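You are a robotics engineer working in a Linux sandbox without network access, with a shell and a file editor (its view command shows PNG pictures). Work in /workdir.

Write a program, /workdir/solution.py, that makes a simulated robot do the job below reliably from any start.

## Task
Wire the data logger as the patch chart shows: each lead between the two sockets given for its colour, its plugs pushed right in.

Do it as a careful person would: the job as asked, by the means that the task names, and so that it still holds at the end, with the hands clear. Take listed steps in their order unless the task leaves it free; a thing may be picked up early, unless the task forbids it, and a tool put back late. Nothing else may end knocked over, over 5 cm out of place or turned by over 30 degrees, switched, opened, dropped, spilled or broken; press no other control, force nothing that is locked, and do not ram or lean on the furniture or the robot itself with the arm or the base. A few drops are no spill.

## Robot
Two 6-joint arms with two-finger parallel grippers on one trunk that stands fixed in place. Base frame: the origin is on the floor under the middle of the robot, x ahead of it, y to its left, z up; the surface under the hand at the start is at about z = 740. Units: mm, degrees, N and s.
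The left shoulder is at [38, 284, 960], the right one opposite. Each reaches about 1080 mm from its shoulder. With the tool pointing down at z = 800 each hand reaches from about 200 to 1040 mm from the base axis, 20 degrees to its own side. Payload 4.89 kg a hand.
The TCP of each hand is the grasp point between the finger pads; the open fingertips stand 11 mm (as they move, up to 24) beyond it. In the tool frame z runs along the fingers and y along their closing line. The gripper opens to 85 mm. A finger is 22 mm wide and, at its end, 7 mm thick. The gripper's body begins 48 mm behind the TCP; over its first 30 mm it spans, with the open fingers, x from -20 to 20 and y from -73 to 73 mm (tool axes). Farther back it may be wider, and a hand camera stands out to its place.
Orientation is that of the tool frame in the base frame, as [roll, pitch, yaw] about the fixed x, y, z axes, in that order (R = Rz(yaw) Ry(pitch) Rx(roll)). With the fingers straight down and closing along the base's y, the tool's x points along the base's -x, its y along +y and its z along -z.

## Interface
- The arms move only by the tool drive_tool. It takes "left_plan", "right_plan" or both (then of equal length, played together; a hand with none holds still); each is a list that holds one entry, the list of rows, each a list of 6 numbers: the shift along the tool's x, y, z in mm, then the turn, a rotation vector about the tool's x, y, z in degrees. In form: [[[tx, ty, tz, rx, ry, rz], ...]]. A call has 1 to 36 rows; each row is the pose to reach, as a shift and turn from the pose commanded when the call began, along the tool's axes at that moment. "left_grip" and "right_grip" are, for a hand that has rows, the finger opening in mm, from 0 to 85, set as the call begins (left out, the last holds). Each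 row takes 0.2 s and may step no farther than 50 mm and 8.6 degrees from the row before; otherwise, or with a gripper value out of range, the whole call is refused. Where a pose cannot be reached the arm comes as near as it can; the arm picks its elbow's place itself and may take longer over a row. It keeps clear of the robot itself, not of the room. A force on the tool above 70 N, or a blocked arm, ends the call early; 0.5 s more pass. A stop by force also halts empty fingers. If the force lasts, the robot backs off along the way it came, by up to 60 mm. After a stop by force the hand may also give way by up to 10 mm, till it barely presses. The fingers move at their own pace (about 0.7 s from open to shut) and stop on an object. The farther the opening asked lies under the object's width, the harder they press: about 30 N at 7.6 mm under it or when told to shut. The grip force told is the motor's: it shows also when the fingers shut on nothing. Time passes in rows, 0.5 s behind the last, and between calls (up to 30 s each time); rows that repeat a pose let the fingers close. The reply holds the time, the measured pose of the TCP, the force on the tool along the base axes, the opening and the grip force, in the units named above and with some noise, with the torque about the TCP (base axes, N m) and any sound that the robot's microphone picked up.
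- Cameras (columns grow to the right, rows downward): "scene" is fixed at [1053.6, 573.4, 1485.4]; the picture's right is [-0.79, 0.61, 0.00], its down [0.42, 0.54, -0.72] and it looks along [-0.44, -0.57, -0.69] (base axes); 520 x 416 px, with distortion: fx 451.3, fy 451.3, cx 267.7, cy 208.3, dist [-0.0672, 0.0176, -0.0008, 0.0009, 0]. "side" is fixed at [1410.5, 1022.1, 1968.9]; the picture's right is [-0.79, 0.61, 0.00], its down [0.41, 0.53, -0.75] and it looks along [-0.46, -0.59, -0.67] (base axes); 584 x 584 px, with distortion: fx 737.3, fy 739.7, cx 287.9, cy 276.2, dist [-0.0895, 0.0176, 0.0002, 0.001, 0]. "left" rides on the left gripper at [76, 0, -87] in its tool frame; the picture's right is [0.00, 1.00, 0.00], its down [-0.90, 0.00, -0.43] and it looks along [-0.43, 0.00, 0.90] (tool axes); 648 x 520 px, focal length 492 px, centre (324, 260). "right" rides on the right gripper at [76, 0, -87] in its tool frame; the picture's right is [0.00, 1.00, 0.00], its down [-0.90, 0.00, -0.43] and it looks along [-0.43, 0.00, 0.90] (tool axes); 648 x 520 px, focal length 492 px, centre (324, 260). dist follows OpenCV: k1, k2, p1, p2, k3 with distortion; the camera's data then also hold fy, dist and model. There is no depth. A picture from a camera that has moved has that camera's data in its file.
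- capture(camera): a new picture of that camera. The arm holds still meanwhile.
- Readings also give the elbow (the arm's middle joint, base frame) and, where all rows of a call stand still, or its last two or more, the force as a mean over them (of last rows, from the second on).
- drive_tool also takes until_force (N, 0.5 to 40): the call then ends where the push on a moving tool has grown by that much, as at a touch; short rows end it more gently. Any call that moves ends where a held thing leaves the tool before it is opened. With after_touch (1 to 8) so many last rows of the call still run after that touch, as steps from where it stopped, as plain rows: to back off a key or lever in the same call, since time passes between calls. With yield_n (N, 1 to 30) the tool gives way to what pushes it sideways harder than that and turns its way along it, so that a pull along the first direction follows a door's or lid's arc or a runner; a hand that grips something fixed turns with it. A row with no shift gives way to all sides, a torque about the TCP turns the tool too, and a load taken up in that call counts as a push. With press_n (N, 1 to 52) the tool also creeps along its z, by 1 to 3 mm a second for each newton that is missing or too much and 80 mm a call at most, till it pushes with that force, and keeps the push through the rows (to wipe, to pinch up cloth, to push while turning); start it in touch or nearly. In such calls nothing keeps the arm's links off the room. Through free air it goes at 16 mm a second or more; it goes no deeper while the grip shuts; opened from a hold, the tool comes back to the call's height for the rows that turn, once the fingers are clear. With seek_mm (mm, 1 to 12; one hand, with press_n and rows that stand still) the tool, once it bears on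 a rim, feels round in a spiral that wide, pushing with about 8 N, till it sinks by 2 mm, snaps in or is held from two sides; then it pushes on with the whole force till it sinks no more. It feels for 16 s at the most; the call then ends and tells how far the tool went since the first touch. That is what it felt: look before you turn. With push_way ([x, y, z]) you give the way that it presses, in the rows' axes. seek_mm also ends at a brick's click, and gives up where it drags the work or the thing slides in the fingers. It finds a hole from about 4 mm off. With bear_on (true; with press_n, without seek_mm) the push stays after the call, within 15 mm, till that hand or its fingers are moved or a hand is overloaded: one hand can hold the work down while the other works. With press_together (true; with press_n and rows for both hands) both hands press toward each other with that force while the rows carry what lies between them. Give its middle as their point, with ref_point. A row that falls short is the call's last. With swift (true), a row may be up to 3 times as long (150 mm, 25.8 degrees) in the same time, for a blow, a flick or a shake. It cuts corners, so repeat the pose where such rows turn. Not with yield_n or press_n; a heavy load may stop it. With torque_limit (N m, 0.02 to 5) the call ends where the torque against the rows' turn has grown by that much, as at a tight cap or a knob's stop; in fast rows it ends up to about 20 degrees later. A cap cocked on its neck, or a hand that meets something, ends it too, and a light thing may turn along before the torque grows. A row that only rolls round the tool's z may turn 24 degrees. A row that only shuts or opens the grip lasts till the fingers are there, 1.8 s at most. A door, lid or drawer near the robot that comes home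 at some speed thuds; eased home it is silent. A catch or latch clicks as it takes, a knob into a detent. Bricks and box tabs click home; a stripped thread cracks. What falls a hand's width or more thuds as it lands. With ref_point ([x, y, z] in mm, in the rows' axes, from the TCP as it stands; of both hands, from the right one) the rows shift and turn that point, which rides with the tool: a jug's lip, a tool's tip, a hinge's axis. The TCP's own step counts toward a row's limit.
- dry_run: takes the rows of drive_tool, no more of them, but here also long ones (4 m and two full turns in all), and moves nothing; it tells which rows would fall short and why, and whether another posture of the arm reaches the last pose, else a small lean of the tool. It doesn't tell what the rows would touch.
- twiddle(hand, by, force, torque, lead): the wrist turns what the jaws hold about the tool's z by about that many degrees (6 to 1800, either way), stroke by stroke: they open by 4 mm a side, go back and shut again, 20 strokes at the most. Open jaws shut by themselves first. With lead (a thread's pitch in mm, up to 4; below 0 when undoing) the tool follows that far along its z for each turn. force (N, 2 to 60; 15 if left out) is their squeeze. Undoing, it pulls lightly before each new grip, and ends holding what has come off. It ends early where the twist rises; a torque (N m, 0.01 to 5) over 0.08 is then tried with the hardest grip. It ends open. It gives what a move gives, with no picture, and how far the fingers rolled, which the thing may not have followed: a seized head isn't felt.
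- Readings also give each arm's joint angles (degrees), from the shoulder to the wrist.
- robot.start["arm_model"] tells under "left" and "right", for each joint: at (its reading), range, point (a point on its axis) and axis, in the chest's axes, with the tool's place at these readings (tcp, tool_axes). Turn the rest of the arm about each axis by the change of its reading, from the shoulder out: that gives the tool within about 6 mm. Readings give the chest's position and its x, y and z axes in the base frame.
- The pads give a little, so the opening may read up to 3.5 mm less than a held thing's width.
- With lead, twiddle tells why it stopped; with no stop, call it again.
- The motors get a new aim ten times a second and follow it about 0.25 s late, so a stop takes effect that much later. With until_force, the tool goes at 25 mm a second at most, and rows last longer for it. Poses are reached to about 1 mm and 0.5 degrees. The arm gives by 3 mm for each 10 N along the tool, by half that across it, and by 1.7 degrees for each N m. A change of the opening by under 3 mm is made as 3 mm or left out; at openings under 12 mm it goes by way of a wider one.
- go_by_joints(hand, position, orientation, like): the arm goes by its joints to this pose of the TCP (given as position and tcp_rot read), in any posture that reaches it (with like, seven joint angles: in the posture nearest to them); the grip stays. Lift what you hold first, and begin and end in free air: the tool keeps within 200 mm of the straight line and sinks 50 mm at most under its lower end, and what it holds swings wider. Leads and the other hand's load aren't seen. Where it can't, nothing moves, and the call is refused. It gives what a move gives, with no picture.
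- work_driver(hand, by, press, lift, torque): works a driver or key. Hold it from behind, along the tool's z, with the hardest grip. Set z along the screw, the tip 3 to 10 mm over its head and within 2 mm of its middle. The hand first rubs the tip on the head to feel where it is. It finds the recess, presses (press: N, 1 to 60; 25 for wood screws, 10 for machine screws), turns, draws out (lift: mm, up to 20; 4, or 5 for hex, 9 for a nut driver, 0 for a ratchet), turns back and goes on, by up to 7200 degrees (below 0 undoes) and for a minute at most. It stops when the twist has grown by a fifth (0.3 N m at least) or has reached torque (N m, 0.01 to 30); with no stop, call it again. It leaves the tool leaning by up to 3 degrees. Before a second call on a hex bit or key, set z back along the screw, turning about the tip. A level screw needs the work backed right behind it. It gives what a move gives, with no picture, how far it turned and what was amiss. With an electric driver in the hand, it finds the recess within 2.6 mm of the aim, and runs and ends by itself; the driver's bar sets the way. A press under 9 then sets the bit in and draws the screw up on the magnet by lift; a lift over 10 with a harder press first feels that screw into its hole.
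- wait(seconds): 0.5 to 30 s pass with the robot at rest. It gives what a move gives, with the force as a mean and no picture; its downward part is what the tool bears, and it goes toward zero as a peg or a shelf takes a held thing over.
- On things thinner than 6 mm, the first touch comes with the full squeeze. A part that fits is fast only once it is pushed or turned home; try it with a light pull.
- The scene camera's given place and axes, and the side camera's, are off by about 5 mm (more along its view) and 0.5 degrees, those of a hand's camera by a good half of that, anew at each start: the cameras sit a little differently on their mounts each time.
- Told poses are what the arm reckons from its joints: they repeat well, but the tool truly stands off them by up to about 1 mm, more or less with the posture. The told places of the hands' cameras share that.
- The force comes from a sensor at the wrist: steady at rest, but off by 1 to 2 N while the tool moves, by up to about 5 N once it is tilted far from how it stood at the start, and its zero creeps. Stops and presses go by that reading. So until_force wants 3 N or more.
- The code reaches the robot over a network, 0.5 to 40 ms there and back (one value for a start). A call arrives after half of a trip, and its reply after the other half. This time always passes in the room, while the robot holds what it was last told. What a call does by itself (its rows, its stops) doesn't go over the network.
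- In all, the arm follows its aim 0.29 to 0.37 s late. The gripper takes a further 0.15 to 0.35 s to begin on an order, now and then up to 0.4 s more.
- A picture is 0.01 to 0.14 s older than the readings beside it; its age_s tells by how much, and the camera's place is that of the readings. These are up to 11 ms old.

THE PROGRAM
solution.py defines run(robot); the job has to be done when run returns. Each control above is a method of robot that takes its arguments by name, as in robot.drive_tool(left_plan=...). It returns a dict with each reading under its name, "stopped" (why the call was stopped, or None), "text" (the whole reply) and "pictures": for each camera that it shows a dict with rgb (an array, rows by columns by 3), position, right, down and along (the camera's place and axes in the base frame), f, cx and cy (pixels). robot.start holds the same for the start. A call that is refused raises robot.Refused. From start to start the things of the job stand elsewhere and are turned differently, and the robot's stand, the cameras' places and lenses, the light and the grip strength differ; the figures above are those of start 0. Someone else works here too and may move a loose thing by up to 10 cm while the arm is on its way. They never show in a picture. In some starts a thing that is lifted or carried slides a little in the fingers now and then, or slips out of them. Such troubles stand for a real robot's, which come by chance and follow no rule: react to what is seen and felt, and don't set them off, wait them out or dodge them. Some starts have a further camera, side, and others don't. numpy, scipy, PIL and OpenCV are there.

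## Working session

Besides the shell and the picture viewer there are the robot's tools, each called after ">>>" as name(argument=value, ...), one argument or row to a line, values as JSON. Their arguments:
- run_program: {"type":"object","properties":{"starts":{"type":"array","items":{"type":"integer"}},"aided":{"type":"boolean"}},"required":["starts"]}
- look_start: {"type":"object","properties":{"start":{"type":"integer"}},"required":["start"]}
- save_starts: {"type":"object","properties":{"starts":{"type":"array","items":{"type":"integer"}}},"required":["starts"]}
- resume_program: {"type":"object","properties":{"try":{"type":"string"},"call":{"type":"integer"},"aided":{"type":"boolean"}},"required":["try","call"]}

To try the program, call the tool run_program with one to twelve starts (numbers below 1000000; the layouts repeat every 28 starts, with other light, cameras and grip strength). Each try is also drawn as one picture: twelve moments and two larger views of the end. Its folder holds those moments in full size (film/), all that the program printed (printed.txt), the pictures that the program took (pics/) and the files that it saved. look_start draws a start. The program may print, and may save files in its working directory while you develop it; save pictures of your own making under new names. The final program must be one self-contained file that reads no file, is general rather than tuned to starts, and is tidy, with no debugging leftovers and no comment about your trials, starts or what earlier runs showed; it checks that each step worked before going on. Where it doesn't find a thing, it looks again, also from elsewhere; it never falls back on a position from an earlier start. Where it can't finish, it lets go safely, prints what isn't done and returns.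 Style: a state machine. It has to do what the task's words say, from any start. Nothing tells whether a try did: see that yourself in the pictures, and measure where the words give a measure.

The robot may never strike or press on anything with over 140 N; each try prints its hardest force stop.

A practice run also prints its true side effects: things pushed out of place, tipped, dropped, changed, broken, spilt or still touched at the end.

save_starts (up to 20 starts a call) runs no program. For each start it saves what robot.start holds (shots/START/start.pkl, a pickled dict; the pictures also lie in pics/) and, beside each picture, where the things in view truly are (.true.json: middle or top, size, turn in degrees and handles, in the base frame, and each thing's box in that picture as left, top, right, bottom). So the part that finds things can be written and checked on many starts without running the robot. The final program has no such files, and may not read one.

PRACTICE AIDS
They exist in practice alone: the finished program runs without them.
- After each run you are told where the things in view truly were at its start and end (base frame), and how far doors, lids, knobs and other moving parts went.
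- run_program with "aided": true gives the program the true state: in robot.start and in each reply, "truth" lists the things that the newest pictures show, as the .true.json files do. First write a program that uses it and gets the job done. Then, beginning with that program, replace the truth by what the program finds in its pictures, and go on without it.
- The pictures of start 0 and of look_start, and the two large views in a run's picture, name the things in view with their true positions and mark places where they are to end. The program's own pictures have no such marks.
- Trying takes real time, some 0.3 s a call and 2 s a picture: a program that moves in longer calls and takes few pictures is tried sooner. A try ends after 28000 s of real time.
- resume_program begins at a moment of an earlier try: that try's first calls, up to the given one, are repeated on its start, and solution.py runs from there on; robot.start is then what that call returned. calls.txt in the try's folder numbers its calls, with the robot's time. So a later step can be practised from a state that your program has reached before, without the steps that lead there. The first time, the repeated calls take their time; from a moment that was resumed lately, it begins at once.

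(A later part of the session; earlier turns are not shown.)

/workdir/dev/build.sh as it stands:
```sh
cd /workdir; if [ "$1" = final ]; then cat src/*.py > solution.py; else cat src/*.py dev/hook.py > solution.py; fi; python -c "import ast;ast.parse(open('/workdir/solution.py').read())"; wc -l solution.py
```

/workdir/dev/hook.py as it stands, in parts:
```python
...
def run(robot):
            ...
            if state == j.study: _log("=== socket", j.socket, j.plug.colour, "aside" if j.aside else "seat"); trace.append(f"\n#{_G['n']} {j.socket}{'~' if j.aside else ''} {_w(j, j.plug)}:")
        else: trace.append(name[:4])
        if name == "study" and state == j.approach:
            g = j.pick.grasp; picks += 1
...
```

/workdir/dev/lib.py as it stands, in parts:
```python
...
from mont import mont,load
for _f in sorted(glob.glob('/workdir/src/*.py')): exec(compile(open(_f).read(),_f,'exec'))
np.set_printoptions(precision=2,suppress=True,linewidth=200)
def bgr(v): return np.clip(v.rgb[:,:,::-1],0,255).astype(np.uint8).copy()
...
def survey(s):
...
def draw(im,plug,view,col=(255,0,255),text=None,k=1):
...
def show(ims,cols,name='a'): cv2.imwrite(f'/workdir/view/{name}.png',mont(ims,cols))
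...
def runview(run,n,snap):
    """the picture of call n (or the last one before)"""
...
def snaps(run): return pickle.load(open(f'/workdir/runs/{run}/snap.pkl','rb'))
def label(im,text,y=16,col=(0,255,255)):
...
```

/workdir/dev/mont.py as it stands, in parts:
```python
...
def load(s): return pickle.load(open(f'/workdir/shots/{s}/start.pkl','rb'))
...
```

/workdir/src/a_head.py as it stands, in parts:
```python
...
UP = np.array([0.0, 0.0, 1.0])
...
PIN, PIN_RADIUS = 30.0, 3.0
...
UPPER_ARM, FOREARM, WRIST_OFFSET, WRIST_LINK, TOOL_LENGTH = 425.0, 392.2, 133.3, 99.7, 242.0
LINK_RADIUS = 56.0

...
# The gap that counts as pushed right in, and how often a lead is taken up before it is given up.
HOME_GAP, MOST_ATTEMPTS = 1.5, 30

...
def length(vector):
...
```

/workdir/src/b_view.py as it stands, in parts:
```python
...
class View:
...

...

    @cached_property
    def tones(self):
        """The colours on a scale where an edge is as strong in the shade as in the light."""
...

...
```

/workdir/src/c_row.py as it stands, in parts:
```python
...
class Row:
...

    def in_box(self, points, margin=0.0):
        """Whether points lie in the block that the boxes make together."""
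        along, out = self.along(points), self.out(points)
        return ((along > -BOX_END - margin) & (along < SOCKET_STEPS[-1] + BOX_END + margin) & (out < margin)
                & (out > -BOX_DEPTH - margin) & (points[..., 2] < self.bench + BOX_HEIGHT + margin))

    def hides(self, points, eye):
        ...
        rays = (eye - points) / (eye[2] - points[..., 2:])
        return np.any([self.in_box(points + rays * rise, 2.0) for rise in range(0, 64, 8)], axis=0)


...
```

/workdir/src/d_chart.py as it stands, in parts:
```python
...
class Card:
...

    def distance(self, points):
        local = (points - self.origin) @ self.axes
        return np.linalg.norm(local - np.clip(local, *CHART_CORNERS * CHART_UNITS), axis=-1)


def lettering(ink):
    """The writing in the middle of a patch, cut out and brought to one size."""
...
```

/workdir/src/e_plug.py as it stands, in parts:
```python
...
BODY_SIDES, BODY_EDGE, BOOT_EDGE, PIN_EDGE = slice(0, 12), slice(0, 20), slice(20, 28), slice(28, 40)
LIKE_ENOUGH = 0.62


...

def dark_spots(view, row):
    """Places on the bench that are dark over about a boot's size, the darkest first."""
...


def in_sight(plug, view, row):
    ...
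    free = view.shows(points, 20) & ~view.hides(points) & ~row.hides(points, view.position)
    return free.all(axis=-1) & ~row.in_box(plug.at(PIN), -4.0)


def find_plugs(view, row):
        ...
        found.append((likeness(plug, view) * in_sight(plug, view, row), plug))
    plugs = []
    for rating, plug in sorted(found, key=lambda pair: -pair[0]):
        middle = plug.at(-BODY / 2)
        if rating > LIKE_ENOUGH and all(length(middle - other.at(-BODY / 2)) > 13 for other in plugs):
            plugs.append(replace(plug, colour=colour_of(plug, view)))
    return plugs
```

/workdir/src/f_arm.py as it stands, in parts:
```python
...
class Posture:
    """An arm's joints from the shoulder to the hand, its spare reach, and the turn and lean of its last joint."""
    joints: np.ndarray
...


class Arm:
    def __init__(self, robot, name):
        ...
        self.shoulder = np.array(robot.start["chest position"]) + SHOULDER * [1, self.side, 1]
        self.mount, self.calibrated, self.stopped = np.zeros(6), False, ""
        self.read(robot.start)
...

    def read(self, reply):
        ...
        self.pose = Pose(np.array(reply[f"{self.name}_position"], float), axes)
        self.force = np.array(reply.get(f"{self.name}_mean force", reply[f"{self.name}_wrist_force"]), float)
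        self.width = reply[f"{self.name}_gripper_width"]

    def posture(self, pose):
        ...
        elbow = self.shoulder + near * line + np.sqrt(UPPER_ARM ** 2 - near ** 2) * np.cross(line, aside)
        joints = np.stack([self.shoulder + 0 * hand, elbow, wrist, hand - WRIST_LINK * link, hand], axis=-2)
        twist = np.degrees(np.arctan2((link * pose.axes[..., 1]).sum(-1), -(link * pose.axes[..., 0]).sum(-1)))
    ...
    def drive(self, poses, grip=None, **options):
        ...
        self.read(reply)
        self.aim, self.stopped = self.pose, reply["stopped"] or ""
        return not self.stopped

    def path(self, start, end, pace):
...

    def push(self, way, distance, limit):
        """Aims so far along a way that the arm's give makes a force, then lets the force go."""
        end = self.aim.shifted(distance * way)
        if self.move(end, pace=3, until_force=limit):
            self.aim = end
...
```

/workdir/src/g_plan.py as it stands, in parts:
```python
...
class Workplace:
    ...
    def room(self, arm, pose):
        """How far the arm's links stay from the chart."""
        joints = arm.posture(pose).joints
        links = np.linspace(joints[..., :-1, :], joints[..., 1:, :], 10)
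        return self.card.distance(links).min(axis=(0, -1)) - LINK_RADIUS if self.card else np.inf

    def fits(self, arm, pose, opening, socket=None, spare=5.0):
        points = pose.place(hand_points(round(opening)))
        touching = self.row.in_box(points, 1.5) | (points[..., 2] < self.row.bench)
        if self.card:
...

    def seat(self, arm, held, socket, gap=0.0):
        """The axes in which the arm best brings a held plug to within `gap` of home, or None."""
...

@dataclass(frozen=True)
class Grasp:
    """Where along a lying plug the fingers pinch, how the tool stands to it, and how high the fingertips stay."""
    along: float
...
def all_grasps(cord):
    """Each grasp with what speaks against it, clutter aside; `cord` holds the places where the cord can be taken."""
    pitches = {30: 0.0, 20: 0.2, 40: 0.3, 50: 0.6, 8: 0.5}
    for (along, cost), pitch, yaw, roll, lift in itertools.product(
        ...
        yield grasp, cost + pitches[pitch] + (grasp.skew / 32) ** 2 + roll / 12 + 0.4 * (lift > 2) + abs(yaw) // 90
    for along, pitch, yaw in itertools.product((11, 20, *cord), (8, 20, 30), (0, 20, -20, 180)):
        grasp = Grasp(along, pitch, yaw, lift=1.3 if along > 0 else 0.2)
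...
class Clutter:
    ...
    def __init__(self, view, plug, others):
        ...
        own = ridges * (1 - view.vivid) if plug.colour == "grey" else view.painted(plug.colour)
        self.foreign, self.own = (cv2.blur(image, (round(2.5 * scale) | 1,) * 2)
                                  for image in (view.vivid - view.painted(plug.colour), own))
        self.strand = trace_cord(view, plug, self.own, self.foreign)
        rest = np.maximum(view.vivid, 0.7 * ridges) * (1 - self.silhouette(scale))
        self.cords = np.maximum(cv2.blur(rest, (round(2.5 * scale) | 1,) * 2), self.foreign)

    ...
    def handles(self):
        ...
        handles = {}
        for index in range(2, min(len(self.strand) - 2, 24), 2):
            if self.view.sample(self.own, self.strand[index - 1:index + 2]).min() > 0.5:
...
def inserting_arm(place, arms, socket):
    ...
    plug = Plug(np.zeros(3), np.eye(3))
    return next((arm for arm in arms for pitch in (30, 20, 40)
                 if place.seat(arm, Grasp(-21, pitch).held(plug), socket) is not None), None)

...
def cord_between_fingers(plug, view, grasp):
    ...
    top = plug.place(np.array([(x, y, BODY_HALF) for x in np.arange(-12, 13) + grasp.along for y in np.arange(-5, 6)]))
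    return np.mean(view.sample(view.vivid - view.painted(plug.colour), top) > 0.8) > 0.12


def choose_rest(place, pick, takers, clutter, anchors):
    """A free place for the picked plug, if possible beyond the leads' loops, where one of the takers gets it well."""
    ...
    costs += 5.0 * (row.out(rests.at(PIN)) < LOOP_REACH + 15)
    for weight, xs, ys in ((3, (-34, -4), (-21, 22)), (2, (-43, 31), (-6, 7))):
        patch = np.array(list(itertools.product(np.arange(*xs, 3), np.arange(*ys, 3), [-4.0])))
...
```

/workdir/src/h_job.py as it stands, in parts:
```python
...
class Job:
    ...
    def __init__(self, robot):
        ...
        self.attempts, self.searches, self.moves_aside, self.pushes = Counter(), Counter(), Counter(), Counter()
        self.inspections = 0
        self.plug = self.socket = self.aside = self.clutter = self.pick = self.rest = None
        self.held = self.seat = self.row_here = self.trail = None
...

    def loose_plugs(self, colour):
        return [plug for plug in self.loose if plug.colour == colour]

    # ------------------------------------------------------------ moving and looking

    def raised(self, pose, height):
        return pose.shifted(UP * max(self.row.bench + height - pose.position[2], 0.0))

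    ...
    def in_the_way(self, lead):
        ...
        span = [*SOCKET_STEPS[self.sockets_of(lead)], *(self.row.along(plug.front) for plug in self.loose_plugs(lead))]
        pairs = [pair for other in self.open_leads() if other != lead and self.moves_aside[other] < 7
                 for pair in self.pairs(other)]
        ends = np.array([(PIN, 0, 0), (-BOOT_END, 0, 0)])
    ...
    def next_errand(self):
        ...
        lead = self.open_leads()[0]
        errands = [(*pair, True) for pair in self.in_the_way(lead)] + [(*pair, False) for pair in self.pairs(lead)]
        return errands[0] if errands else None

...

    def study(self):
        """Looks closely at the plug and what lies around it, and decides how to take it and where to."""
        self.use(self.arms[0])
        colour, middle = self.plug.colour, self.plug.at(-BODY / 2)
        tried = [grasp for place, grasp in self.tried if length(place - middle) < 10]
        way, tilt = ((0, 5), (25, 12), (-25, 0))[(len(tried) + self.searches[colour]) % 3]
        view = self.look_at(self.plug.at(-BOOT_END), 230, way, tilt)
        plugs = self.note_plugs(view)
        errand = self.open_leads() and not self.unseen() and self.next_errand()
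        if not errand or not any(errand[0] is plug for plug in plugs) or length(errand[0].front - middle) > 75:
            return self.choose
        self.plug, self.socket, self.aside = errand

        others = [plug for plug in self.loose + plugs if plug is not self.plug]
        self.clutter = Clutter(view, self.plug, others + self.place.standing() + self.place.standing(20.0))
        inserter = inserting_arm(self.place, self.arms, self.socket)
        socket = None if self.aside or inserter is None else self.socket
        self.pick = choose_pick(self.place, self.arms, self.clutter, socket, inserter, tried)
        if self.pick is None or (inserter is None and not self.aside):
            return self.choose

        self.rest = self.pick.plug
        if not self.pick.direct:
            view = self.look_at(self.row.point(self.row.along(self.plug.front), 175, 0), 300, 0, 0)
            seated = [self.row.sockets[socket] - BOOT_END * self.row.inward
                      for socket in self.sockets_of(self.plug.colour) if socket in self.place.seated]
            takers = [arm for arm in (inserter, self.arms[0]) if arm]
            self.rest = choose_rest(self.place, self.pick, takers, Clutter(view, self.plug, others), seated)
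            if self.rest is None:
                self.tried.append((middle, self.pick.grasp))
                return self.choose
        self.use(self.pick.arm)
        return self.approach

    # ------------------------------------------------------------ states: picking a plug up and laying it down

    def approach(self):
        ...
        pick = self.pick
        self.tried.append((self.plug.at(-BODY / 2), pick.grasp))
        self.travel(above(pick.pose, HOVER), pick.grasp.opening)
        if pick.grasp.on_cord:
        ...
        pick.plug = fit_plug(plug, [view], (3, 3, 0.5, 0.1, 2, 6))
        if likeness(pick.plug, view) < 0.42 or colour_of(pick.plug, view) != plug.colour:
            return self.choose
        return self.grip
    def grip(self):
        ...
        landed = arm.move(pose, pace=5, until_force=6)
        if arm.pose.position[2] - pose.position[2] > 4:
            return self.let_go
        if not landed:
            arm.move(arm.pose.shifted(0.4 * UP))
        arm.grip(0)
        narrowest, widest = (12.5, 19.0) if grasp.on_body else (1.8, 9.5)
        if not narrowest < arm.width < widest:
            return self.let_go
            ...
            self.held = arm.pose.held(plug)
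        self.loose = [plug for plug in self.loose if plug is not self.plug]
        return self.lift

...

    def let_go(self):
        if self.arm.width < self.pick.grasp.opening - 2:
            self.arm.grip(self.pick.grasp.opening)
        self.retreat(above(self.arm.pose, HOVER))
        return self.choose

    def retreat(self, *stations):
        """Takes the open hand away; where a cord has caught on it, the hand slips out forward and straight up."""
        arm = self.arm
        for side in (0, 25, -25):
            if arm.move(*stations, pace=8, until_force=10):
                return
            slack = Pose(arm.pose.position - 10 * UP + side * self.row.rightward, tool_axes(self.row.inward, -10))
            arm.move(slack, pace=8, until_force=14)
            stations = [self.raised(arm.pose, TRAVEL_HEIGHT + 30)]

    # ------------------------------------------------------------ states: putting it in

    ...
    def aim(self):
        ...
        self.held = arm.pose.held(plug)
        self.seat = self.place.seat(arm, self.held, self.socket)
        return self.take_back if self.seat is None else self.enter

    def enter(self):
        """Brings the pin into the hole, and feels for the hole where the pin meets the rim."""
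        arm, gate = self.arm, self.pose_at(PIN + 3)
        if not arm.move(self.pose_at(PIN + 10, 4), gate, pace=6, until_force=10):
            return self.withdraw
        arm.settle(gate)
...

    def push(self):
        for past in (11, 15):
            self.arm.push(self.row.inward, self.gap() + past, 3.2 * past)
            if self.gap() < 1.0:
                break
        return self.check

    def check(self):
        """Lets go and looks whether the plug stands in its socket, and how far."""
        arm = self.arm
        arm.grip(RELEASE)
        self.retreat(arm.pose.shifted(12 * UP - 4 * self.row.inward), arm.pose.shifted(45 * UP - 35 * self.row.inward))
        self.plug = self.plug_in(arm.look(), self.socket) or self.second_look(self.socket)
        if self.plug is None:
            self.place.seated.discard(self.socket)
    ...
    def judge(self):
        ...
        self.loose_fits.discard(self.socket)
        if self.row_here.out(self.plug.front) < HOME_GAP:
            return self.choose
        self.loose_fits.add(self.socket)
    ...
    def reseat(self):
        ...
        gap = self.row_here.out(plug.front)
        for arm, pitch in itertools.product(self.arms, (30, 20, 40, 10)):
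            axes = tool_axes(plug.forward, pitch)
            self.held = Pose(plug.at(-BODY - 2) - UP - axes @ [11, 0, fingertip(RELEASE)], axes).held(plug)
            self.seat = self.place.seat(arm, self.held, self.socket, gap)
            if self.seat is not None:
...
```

View /workdir/view/a.png

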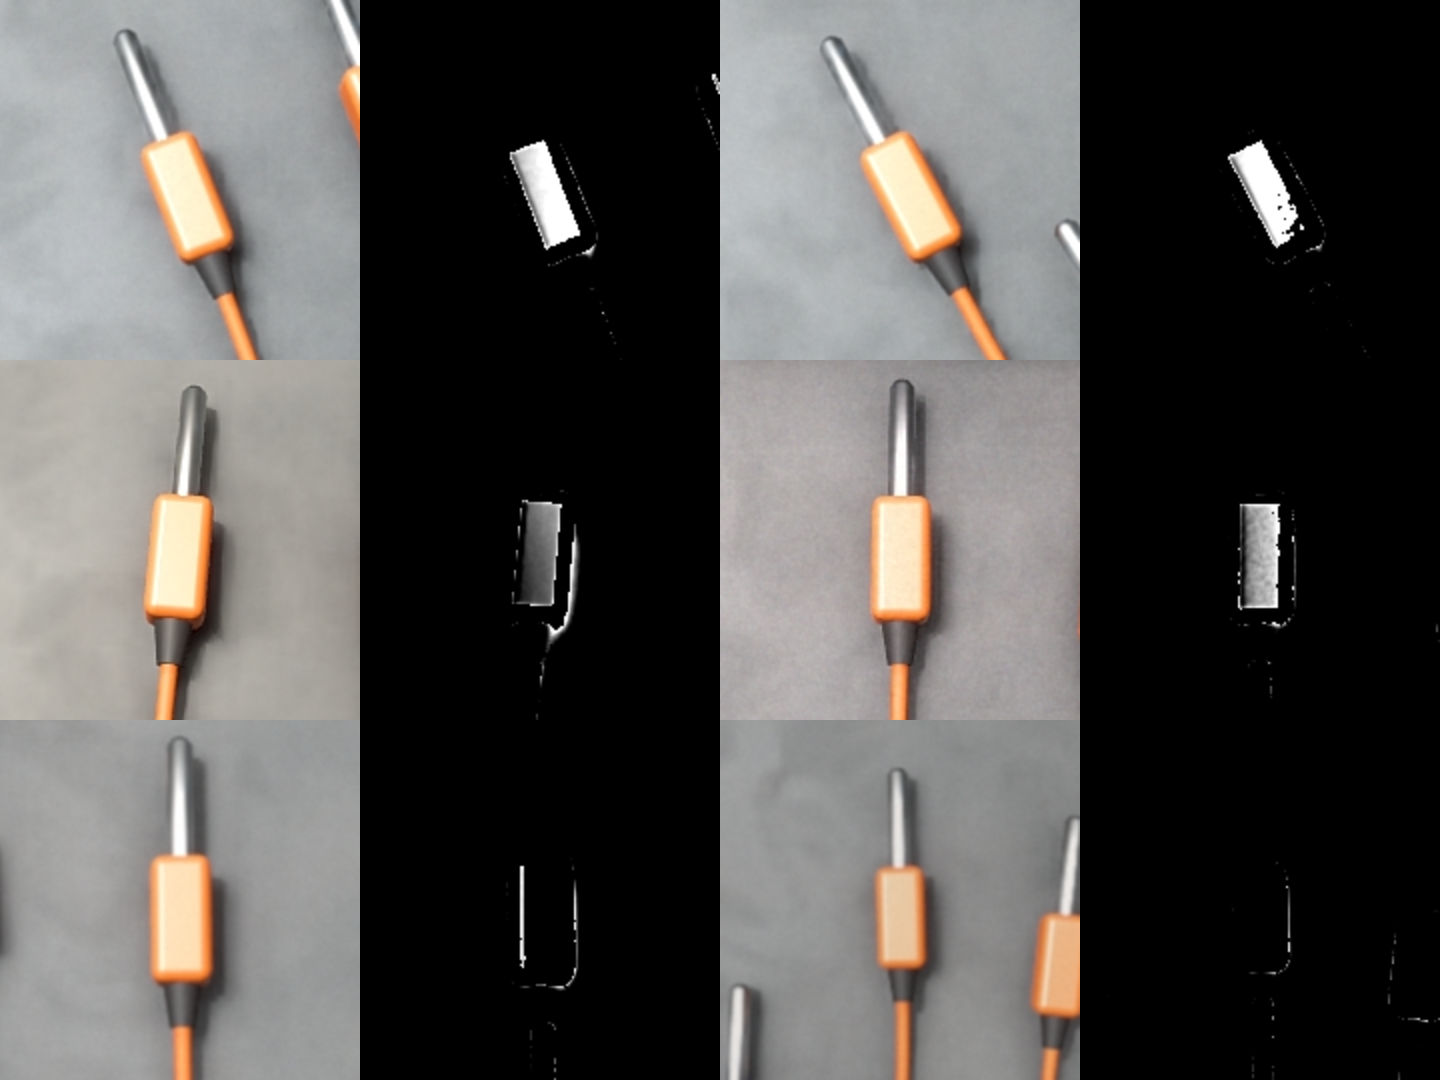

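```bash
cd /workdir && python - <<'E'
import re
def sub(f,a,b,n=1):
    s=open(f).read(); assert s.count(a)>=1,(f,a); assert n!=1 or s.count(a)==1,(f,a,s.count(a)); open(f,'w').write(s.replace(a,b))
# view: stray colours
sub('src/b_view.py','''    @cached_property
    def glare(self):''','''    def foreign(self, colour):
        """From 0 to 1, how surely a pixel has another lead's colour; a highlight shifts the hue and doesn't count."""
        return (self.vivid - self.painted(colour)) * (self.rgb.min(axis=2) < 150)

    @cached_property
    def glare(self):''')
sub('src/g_plan.py','''        self.foreign, self.own = (cv2.blur(image, (round(2.5 * scale) | 1,) * 2)
                                  for image in (view.vivid - view.painted(plug.colour), own))
''','''        blur = (round(2.5 * scale) | 1,) * 2
        self.foreign, self.own = cv2.blur(view.foreign(plug.colour), blur), cv2.blur(own, blur)
''')
sub('src/g_plan.py','cv2.blur(rest, (round(2.5 * scale) | 1,) * 2)','cv2.blur(rest, blur)')
sub('src/g_plan.py','view.sample(view.vivid - view.painted(plug.colour), top)','view.sample(view.foreign(plug.colour), top)')
# row distance
sub('src/c_row.py','''    def in_box(self, points, margin=0.0):
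        """Whether points lie in the block that the boxes make together."""
        along, out = self.along(points), self.out(points)
        return ((along > -BOX_END - margin) & (along < SOCKET_STEPS[-1] + BOX_END + margin) & (out < margin)
                & (out > -BOX_DEPTH - margin) & (points[..., 2] < self.bench + BOX_HEIGHT + margin))
''','''    def distance(self, points):
        """How far points lie from the block that the boxes make together."""
        local = np.stack([self.along(points), self.out(points), points[..., 2] - self.bench], axis=-1)
        nearest = np.clip(local, (-BOX_END, -BOX_DEPTH, 0), (SOCKET_STEPS[-1] + BOX_END, 0, BOX_HEIGHT))
        return np.linalg.norm(local - nearest, axis=-1)
''')
sub('src/c_row.py','self.in_box(points + rays * rise, 2.0) for','self.distance(points + rays * rise) < 2 for')
sub('src/e_plug.py','~row.in_box(plug.at(PIN), -4.0)','(row.distance(plug.at(PIN - 4)) > 0)')
sub('src/g_plan.py','self.row.in_box(points, 1.5) |','(self.row.distance(points) < 1.5) |')
sub('src/g_plan.py','''        """How far the arm's links stay from the chart."""
        joints = arm.posture(pose).joints
        links = np.linspace(joints[..., :-1, :], joints[..., 1:, :], 10)
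        return self.card.distance(links).min(axis=(0, -1)) - LINK_RADIUS if self.card else np.inf
''','''        """How far the forearm and the wrist stay from the boxes and the chart."""
        joints = arm.posture(pose).joints
        links = np.linspace(joints[..., :-1, :], joints[..., 1:, :], 10)
        return np.min([thing.distance(links).min(axis=(0, -1)) for thing in (self.row, self.card) if thing],
                      axis=0) - LINK_RADIUS
''')
sub('src/f_arm.py','joints = np.stack([self.shoulder + 0 * hand, elbow, wrist,','joints = np.stack([elbow, wrist,')
sub('src/f_arm.py','''"""An arm's joints from the shoulder to the hand,''','''"""An arm's joints from the elbow to the hand,''')
sub('src/a_head.py','LINK_RADIUS = 56.0','LINK_RADIUS = 72.0')
sub('src/a_head.py','HOME_GAP, MOST_ATTEMPTS = 1.5, 30','HOME_GAP, MOST_ATTEMPTS = 0.9, 30')
# direction check
sub('src/e_plug.py','''def dark_spots(view, row):''','''def turned_round(plug, view):
    """The plug end for end where the picture rather shows that, else None. A grey cord can pass for a pin."""
    def rating(trial):
        points = np.array([[(x, y, 2.0) for y in np.arange(-4.5, 5)] for x in (-45, -43, -37, -34)])
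        cord, boot = view.sample(view.light, trial.place(points)).reshape(2, 2, -1).mean(axis=1)
        step = cord[1:-1] - np.max([boot[:-2], boot[1:-1], boot[2:]], axis=0)
        return likeness(trial, view) + step.max()

    turned = plug.moved(np.array([0, 0, 0, 0, 0, 180.0]))
    turned = best_match(turned, view, (-4, -2, 0, 2, 4), (-1.5, 0, 1.5), [0], [0], [0], (-4, 0, 4))
    turned = fit_plug(turned, [view], (3, 3, 0.3, 0.1, 0.5, 8))
    return turned if rating(turned) > rating(plug) else None


def dark_spots(view, row):''')
E
cat > dev/t_flip2.py <<'E'
from lib import *
def step(trial,view):
    points = np.array([[(x, y, 2.0) for y in np.arange(-4.5, 5)] for x in (-45, -43, -37, -34)])
    cord, boot = view.sample(view.light, trial.place(points)).reshape(2, 2, -1).mean(axis=1)
    return (cord[1:-1] - np.max([boot[:-2], boot[1:-1], boot[2:]], axis=0)).max()
def views():
  for run in ('010_start0','010_start1','010_start2','010_start7','010_start3','010_start4'):
    for s in snaps(run):
        if s['state'] not in('study','put_down','search') or not s['row']: continue
        if not any(l[2]=='grey' and abs(Row(*s['row']).along(l[0])-Row(*s['row']).along(s['pose'][0]))<220 for l in s['loose']): continue
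        v=runview(run,s['n'],s);v.opening=85;yield run,s['n'],v,Row(*s['row'])
  for s in pickle.load(open('/workdir/dev/cal006.pkl','rb')):
    row,V=survey(s)
    for i,v in enumerate(V):
        if v.position[2]<1100 and v.axes[2,2]<-0.8: yield s,i,v,row
out=[]
for run,n,v,row in views():
    for p in find_plugs(v,row):
        f=p.moved(np.array([0,0,0,0,0,180.]))
        f=fit_plug(best_match(f,v,(-4,-2,0,2,4),(-1.5,0,1.5),[0],[0],[0],(-4,0,4)),[v],(3,3,.3,.1,.5,8))
        c=np.round(v.project(p.at(-15))).astype(int);im=bgr(v);draw(im,p,v);im=cv2.copyMakeBorder(im,90,90,90,90,0)[c[1]:c[1]+180,c[0]:c[0]+180].copy()
        out.append((p.colour,likeness(p,v),likeness(f,v),step(p,v),step(f,v),im,run,n))
pickle.dump(out,open('/workdir/dev/flip.pkl','wb'))
G=sorted(out,key=lambda o:o[1]-o[2]+o[3]-o[4]);L=sorted(out,key=lambda o:o[1])
print(len(out))
ims=[label(label(label(o[5].copy(),f"{o[1]:.2f} {o[2]:.2f}"),f"{o[3]:.2f} {o[4]:.2f}",34),f"{o[0]} {o[6]}",170) for o in G[:24]+L[:24]]
show(ims,8)
E
cd dev; time python t_flip2.py
```

```text
604
real	2m14.335s
user	2m12.584s
sys	0m0.889s
```

View /workdir/view/a.png

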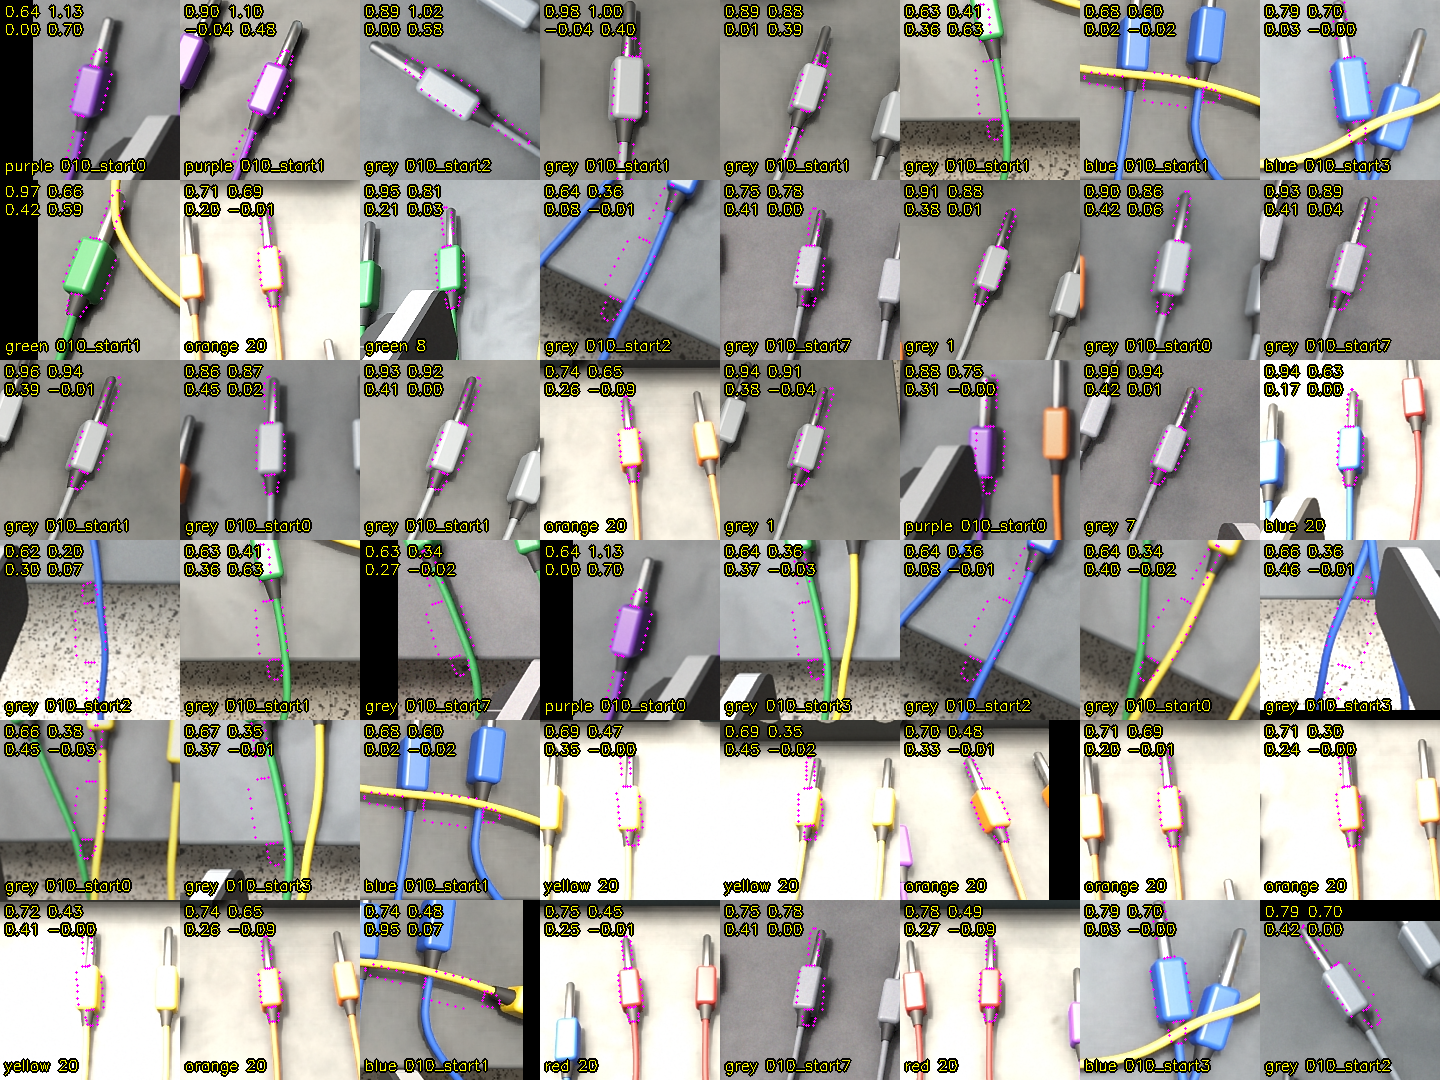

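```bash
cd /workdir && cat > dev/ed.py <<'E'
def sub(f,a,b,n=1):
    f='/workdir/src/'+f+'.py' if '/' not in f else f
    s=open(f).read(); assert s.count(a)==n,(f,a,s.count(a)); open(f,'w').write(s.replace(a,b))
def between(f,a,b,new):
    """replaces from the start of a up to (not including) b"""
    f='/workdir/src/'+f+'.py'
    s=open(f).read(); assert s.count(a)==1,(a,s.count(a)); i=s.index(a); j=s.index(b,i) if b else len(s); open(f,'w').write(s[:i]+new+s[j:])
E
cd dev && python - <<'E'
from ed import *
sub('e_plug','LIKE_ENOUGH = 0.62\n','')
between('e_plug','''    plugs = []
    for rating, plug in sorted(found''',None,'''    plugs = []
    for rating, plug in sorted(found, key=lambda pair: -pair[0]):
        middle = plug.at(-BODY / 2)
        if rating > 0.58 and all(length(middle - other.at(-BODY / 2)) > 13 for other in plugs):
            plug = turned_round(plug, view) or plug
            if likeness(plug, view) > 0.7 - 0.1 * view.sample(view.glare, middle + BODY_HALF * UP):
                plugs.append(replace(plug, colour=colour_of(plug, view)))
    return plugs
''')
# arm
sub('f_arm','self.mount, self.calibrated, self.stopped = np.zeros(6), False, ""','self.mount, self.calibrated, self.stopped, self.snapped = np.zeros(6), False, "", False')
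sub('f_arm','''        self.aim, self.stopped = self.pose, reply["stopped"] or ""
''','''        self.aim, self.stopped = self.pose, reply["stopped"] or ""
        self.snapped |= "snap" in reply["text"]
''')
sub('f_arm','''        self.force = np.array(reply.get(f"{self.name}_mean force", reply[f"{self.name}_wrist_force"]), float)
''','')
sub('f_arm','def push(self, way, distance, limit):','def push(self, way, distance, **options):')
sub('f_arm','if self.move(end, pace=3, until_force=limit):','if self.move(end, pace=3, **options):')
# plan
between('g_plan','    def seat(self','\n\n@dataclass(frozen','''    def seat(self, arm, held, socket, gap=0.0, start=(PIN + AIM_OUT, AIM_UP)):
        """The axes in which the arm best brings a held plug from `start` (out, up) to within `gap` of home, or None."""
        rolls = np.arange(-20.0, 56.0, 2.0)
        axes = level_axes(self.row.inward) @ Rotation.from_euler("x", rolls[:, None], degrees=True).as_matrix()
        good, spare = np.ones(len(rolls), bool), np.inf
        for out, height in ((gap, 0), (PIN + 3, 0), start):
            pose = pose_that_puts(held, self.row.sockets[socket] - out * self.row.inward + height * UP, axes)
            good &= self.fits(arm, pose, RELEASE if out == gap else 2 * BODY_HALF, socket, spare=3.0)
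            spare = np.minimum(spare, np.minimum(arm.posture(pose).spare, 10 + self.room(arm, pose)))
        costs = np.where(good, np.abs(rolls) + 0.6 * np.maximum(30 - spare, 0), np.inf)
        return axes[costs.argmin()] if good.any() else None
''')
sub('g_plan','pitches = {30: 0.0, 20: 0.2, 40: 0.3, 50: 0.6, 8: 0.5}','pitches = {30: 0.0, 22: 0.2, 15: 0.35, 40: 0.3, 50: 0.6, 8: 0.5}')
sub('g_plan','for pitch in (30, 20, 40)\n','for pitch in (30, 22, 15, 40)\n')
sub('g_plan','itertools.product((11, 20, *cord), (8, 20, 30), (0, 20, -20, 180))','itertools.product((16, 23, *cord), (8, 20, 30), (0, 20, -20, 180))')
sub('g_plan','range(2, min(len(self.strand) - 2, 24), 2)','range(2, len(self.strand) - 2, 2)')
between('g_plan','def choose_rest(','    for weight, xs, ys in','''def choose_rest(place, pick, takers, clutter, anchors, aside):
    """A free place for the picked plug where one of the takers gets it well; `aside`, if possible beyond the loops."""
    row, plug = place.row, clutter.plug
    steps = np.array(list(itertools.product(
        np.arange(-160, 241, 8), (70, 100, 130, 160, 190, 212, 230), (0, 15, -15, 35, -35, 65, -65))), float)
    along = np.clip(row.along(plug.at(-BODY)) + steps[:, :1], -60, SOCKET_STEPS[-1] + 50)
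    axes = level_axes(direction(row.yaw + steps[:, 2]))
    rests = Plug(row.point(along, steps[:, 1:2] + BODY, BODY_HALF) + BODY * axes[..., 0], axes, plug.colour)
    poses = pose_that_puts(pick.grasp.held(pick.plug), rests.front + UP, rests.axes)
    swing = np.abs(pick.arm.posture(poses).twist - pick.arm.posture(pick.pose).twist)
    good = place.fits(pick.arm, poses, RELEASE) & (row.out(rests.at(-BOOT_END)) < OUTMOST) & (swing < 170)
    for anchor in anchors:
        good &= np.linalg.norm(rests.at(-BOOT_END) - anchor, axis=1) < CORD - 50

    again = pose_that_puts(Grasp(-21, 22).held(plug), rests.front, rests.axes)
    stretch = [np.where(taker.reaches(again), np.maximum(70 - taker.posture(again).spare, 0), np.inf) for taker in takers]
    costs = np.min([3.0 * rank + short / 50 for rank, short in enumerate(stretch)], axis=0)
    if aside:
        costs += np.abs(steps[:, 1] - 212) / 100 + 5.0 * (row.out(rests.at(PIN)) < LOOP_REACH + 15)
    else:
        costs = 4 * costs + np.abs(steps[:, 1] - 160) / 200
    costs += swing / 200 + np.abs(steps[:, 0]) / 50 + (steps[:, 2] / 50) ** 2
''')
# job
sub('h_job','''    def loose_plugs(self, colour):
        return [plug for plug in self.loose if plug.colour == colour]
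''','''    def loose_plugs(self, colour):
        return [plug for plug in self.loose if plug.colour == colour]

    def tries(self, plug):
        """The grasps that have been tried on a plug where it lies; None for each time that there was none to try."""
        return [grasp for place, grasp in self.tried if length(place - plug.at(-BODY / 2)) < 10]
''')
sub('h_job','self.moves_aside[other] < 7\n                 for pair in self.pairs(other)]','self.moves_aside[other] < 9\n                 for pair in self.pairs(other) if len(self.tries(pair[0])) < 3]')
sub('h_job','''        errands = [(*pair, True) for pair in self.in_the_way(lead)] + [(*pair, False) for pair in self.pairs(lead)]
''','''        own = sorted(self.pairs(lead), key=lambda pair: len(self.tries(pair[0])) // 3)
        errands = [(*pair, True) for pair in self.in_the_way(lead)] + [(*pair, False) for pair in own]
''')
between('h_job','    def study(self):','    # ------------------------------------------------------------ states: picking','''    def study(self):
        """Looks closely at the plug and what lies around it, and decides how to take it."""
        self.use(self.arms[0])
        self.looks += 1
        way, tilt = ((0, 5), (25, 12), (-25, 0))[self.looks % 3]
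        view = self.look_at(self.plug.at(-BOOT_END - 10 * self.looks % 30), 230, way, tilt)
        plugs = self.note_plugs(view)
        errand = self.open_leads() and not self.unseen() and self.next_errand()
        if not errand or not any(errand[0] is plug for plug in plugs) or length(errand[0].front - self.plug.front) > 75:
            return self.choose
        self.plug, self.socket, self.aside = errand

        others = [plug for plug in self.loose + plugs if plug is not self.plug]
        self.clutter = Clutter(view, self.plug, others + self.place.standing() + self.place.standing(20.0))
        self.inserter = inserting_arm(self.place, self.arms, self.socket)
        self.pick = self.inserter and choose_pick(self.place, self.arms, self.clutter, None if self.aside else self.socket,
                                                  self.inserter, list(filter(None, self.tries(self.plug))))
        self.tried.append((self.plug.at(-BODY / 2), self.pick and self.pick.grasp))
        if self.pick is None:
            return self.choose
        return self.approach if self.pick.direct else self.find_rest

    def find_rest(self):
        """Looks for a place to lay the plug, where it is out of the way or can be taken better."""
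        anchors = [self.row.sockets[socket] - BOOT_END * self.row.inward
                   for socket in self.sockets_of(self.plug.colour) if socket in self.place.seated]
        takers = self.inserter, self.arms[0]
        self.rest = choose_rest(self.place, self.pick, takers, self.clutter, anchors, self.aside)
        if self.rest:
            view = self.look_at(self.row.point(self.row.along(self.rest.front), 175, 0), 300, 0, 0)
            clutter = Clutter(view, self.plug, self.clutter.others)
            self.rest = choose_rest(self.place, self.pick, takers, clutter, anchors, self.aside)
        return self.approach if self.rest else self.choose

''')
sub('h_job','self.plug.at(-BOOT_END - 10 * self.looks % 30)','self.plug.at(-BOOT_END)')
sub('h_job','''        self.looks += 1
        way, tilt = ((0, 5), (25, 12), (-25, 0))[self.looks % 3]
''','''        way, tilt = ((0, 5), (25, 12), (-25, 0))[self.looks % 3]
        self.looks += 1
''')
sub('h_job','        self.inspections = 0\n','        self.looks = self.inspections = 0\n')
sub('h_job','self.aside = self.clutter = self.pick = self.rest = None','self.aside = self.inserter = self.clutter = self.pick = self.rest = None')
sub('h_job','''        self.tried.append((self.plug.at(-BODY / 2), pick.grasp))
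        self.travel(''','''        self.use(pick.arm)
        self.travel(''')
sub('h_job','''        if likeness(pick.plug, view) < 0.42 or colour_of(pick.plug, view) != plug.colour:
''','''        if likeness(pick.plug, view) < 0.42 or colour_of(pick.plug, view) != plug.colour or turned_round(pick.plug, view):
''')
sub('h_job','''        if arm.pose.position[2] - pose.position[2] > 4:
            return self.let_go
''','''        if arm.pose.position[2] - pose.position[2] > 4:
            self.retreat(above(arm.pose, HOVER))
            return self.choose
''')
sub('h_job','''        self.loose = [plug for plug in self.loose if plug is not self.plug]
        return self.lift''','''        self.loose, self.looks = [plug for plug in self.loose if plug is not self.plug], 0
        return self.lift''')
between('h_job','    def let_go(self):','    # ------------------------------------------------------------ states: putting it in','''    def let_go(self):
        self.arm.grip(max(self.pick.grasp.opening, self.arm.width + 7))
        self.retreat(above(self.arm.pose, HOVER))
        return self.choose

    def retreat(self, *stations):
        """Takes the open hand away; where a cord has caught on it, the fingers are tipped so that it slides off."""
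        arm = self.arm
        for side in (0, 25, -25):
            if arm.move(*stations, pace=8, until_force=10):
                return
            slack = Pose(arm.pose.position - 10 * UP + side * self.row.rightward, tool_axes(self.row.inward, -10))
            if slack.position[2] > self.row.bench + 60 and self.place.fits(arm, slack, arm.width):
                arm.move(slack, pace=8, until_force=14)
            stations = [above(arm.pose, HOVER)]

''')
sub('h_job','''        self.seat = self.place.seat(arm, self.held, self.socket)
        return self.take_back if''','''        self.seat = self.place.seat(arm, self.held, self.socket, start=(PIN + 10, 4))
        return self.take_back if''')
sub('h_job','''        arm, gate = self.arm, self.pose_at(PIN + 3)
''','''        arm, gate = self.arm, self.pose_at(PIN + 3)
        arm.snapped = False
''')
between('h_job','    def push(self):','        self.plug = self.plug_in(arm.look()','''    def push(self):
        """Pushes harder each time, until the plug is heard to snap in."""
        self.arm.push(self.row.inward, self.gap() + 11, until_force=36)
        for distance in (15, 19):
            if not self.arm.snapped and self.gap() < 12:
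                self.arm.push(self.row.inward, distance)
        return self.check

    def check(self):
        """Lets go and looks whether the plug stands in its socket, and how far."""
        arm, (forward, _, up) = self.arm, self.seat.T
        arm.grip(RELEASE)
        self.retreat(arm.pose.shifted(14 * up - 4 * forward), arm.pose.shifted(45 * up - 35 * forward))
''')
sub('h_job','''        arm.grip(0)
        arm.push(self.row.inward, gap + 16, 50)
        return self.check''','''        arm.grip(0)
        arm.snapped = False
        return self.push''')
sub('h_job','''        if self.row_here.out(self.plug.front) < HOME_GAP:
            return self.choose''','''        if self.row_here.out(self.plug.front) < HOME_GAP + 0.3 * self.pushes[self.socket]:
            return self.choose''')
sub('h_job','itertools.product(self.arms, (30, 20, 40, 10))','itertools.product(self.arms, (30, 22, 40, 15))')
sub('h_job','self.place.seat(arm, self.held, self.socket, gap)','self.place.seat(arm, self.held, self.socket, gap, start=(gap + 20, 40))')
E
cd /workdir && grep -n "\.force" src/*.py; python - <<'E'
s=open('dev/hook.py').read()
s=s.replace('''        if name == "study" and state == j.approach:''','''        if name in ("study", "find_rest") and state == j.approach:
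            if j.pick.direct: j.rest = j.pick.plug''')
s=s.replace('else: trace.append(name[:4])','else: trace.append("rest" if name == "find_rest" else name[:4])')
open('dev/hook.py','w').write(s)
E
sh dev/build.sh; cat dev/fake.py | head -40; awk 'length>120' src/*.py
```

```text
1726 solution.py
# replays a run's first pictures through the program to catch plain coding errors
import sys,pickle,os,numpy as np
os.chdir('/tmp');exec(open('/workdir/solution.py').read())
s=int(sys.argv[1]);pics=pickle.load(open(f'/workdir/runs/008_start{s}/pics.pkl','rb'))[0]
class Rb:
    Refused=Exception
    def __init__(z):
        z.start=pickle.load(open(f'/workdir/shots/{s}/start.pkl','rb'));z.o={k:v for k,v in z.start.items() if k!='pictures'};z.k=0
    def drive_tool(z,**k):
        h='left' if 'left_plan' in k else 'right';rows=np.array(k[h+'_plan'][0]);assert 1<=len(rows)<=36
        d=np.diff(np.vstack([np.zeros(6),rows]),axis=0);assert np.linalg.norm(d[:,:3],axis=1).max()<=50
        Rs=Rotation.from_rotvec(np.vstack([np.zeros(3),rows[:,3:]]),degrees=True);assert np.degrees((Rs[:-1].inv()*Rs[1:]).magnitude()).max()<=8.6
        R=Rotation.from_euler('xyz',z.o[h+'_tcp_rot'],degrees=True)
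        z.o[h+'_position']=list(np.array(z.o[h+'_position'])+R.apply(rows[-1,:3]));z.o[h+'_tcp_rot']=list((R*Rs[-1]).as_euler('xyz',degrees=True))
        if h+'_grip' in k: z.o[h+'_gripper_width']=k[h+'_grip'] or 14.
        z.o['time']+=0.2*len(rows)+.5
        return dict(z.o,stopped=None,text='')
    def capture(z,camera):
        z.k+=1
        if z.k>int(sys.argv[2]): raise SystemExit(open('/tmp/trace.txt').read())
        return dict(pictures={camera:pics[z.k-1] if z.k<=6 else pics[2]})
run(Rb())
    stretch = [np.where(taker.reaches(again), np.maximum(70 - taker.posture(again).spare, 0), np.inf) for taker in takers]
        self.pick = self.inserter and choose_pick(self.place, self.arms, self.clutter, None if self.aside else self.socket,
        if likeness(pick.plug, view) < 0.42 or colour_of(pick.plug, view) != plug.colour or turned_round(pick.plug, view):
```

```bash
cd /workdir && ls && ls src dev runs | head -120 && wc -l src/*.py solution.py
```

```text
dev
pics
runs
shots
solution.py
src
start0
view
dev:
att.py
base.py
build.sh
cal006.pkl
cam.py
ed.py
ex1.py
ex2.py
ex3.py
ex4.py
ex5.py
fake.py
fixcal.py
flip.pkl
hook.py
kin.py
lib.py
mont.py
pic.py
plugs006.pkl
solution_010.py
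sum.py
t.py
t_card.py
t_chart.py
t_dims.py
t_fk.py
t_flip.py
t_flip2.py
t_hue.py
t_pick.py
t_plan.py
t_plug.py
t_plug2.py
t_plug3.py
t_reach.py
t_right.py
t_row.py
t_row2.py
tr.py
v.py
v2.py
v3.py

runs:
003_start0
004_start0
005_start0
006_start1
006_start17
006_start20
006_start22
006_start26
006_start4
006_start7
006_start8
007_start0
008_start10
008_start2
008_start3
008_start5
008_start6
008_start9
009_start0
009_start1
010_start0
010_start1
010_start2
010_start3
010_start4
010_start7
011_start4
012_start4

src:
a_head.py
b_view.py
c_row.py
d_chart.py
e_plug.py
f_arm.py
g_plan.py
h_job.py
   111 src/a_head.py
   115 src/b_view.py
   138 src/c_row.py
   125 src/d_chart.py
   222 src/e_plug.py
   143 src/f_arm.py
   303 src/g_plan.py
   502 src/h_job.py
  1726 solution.py
  3385 total
```

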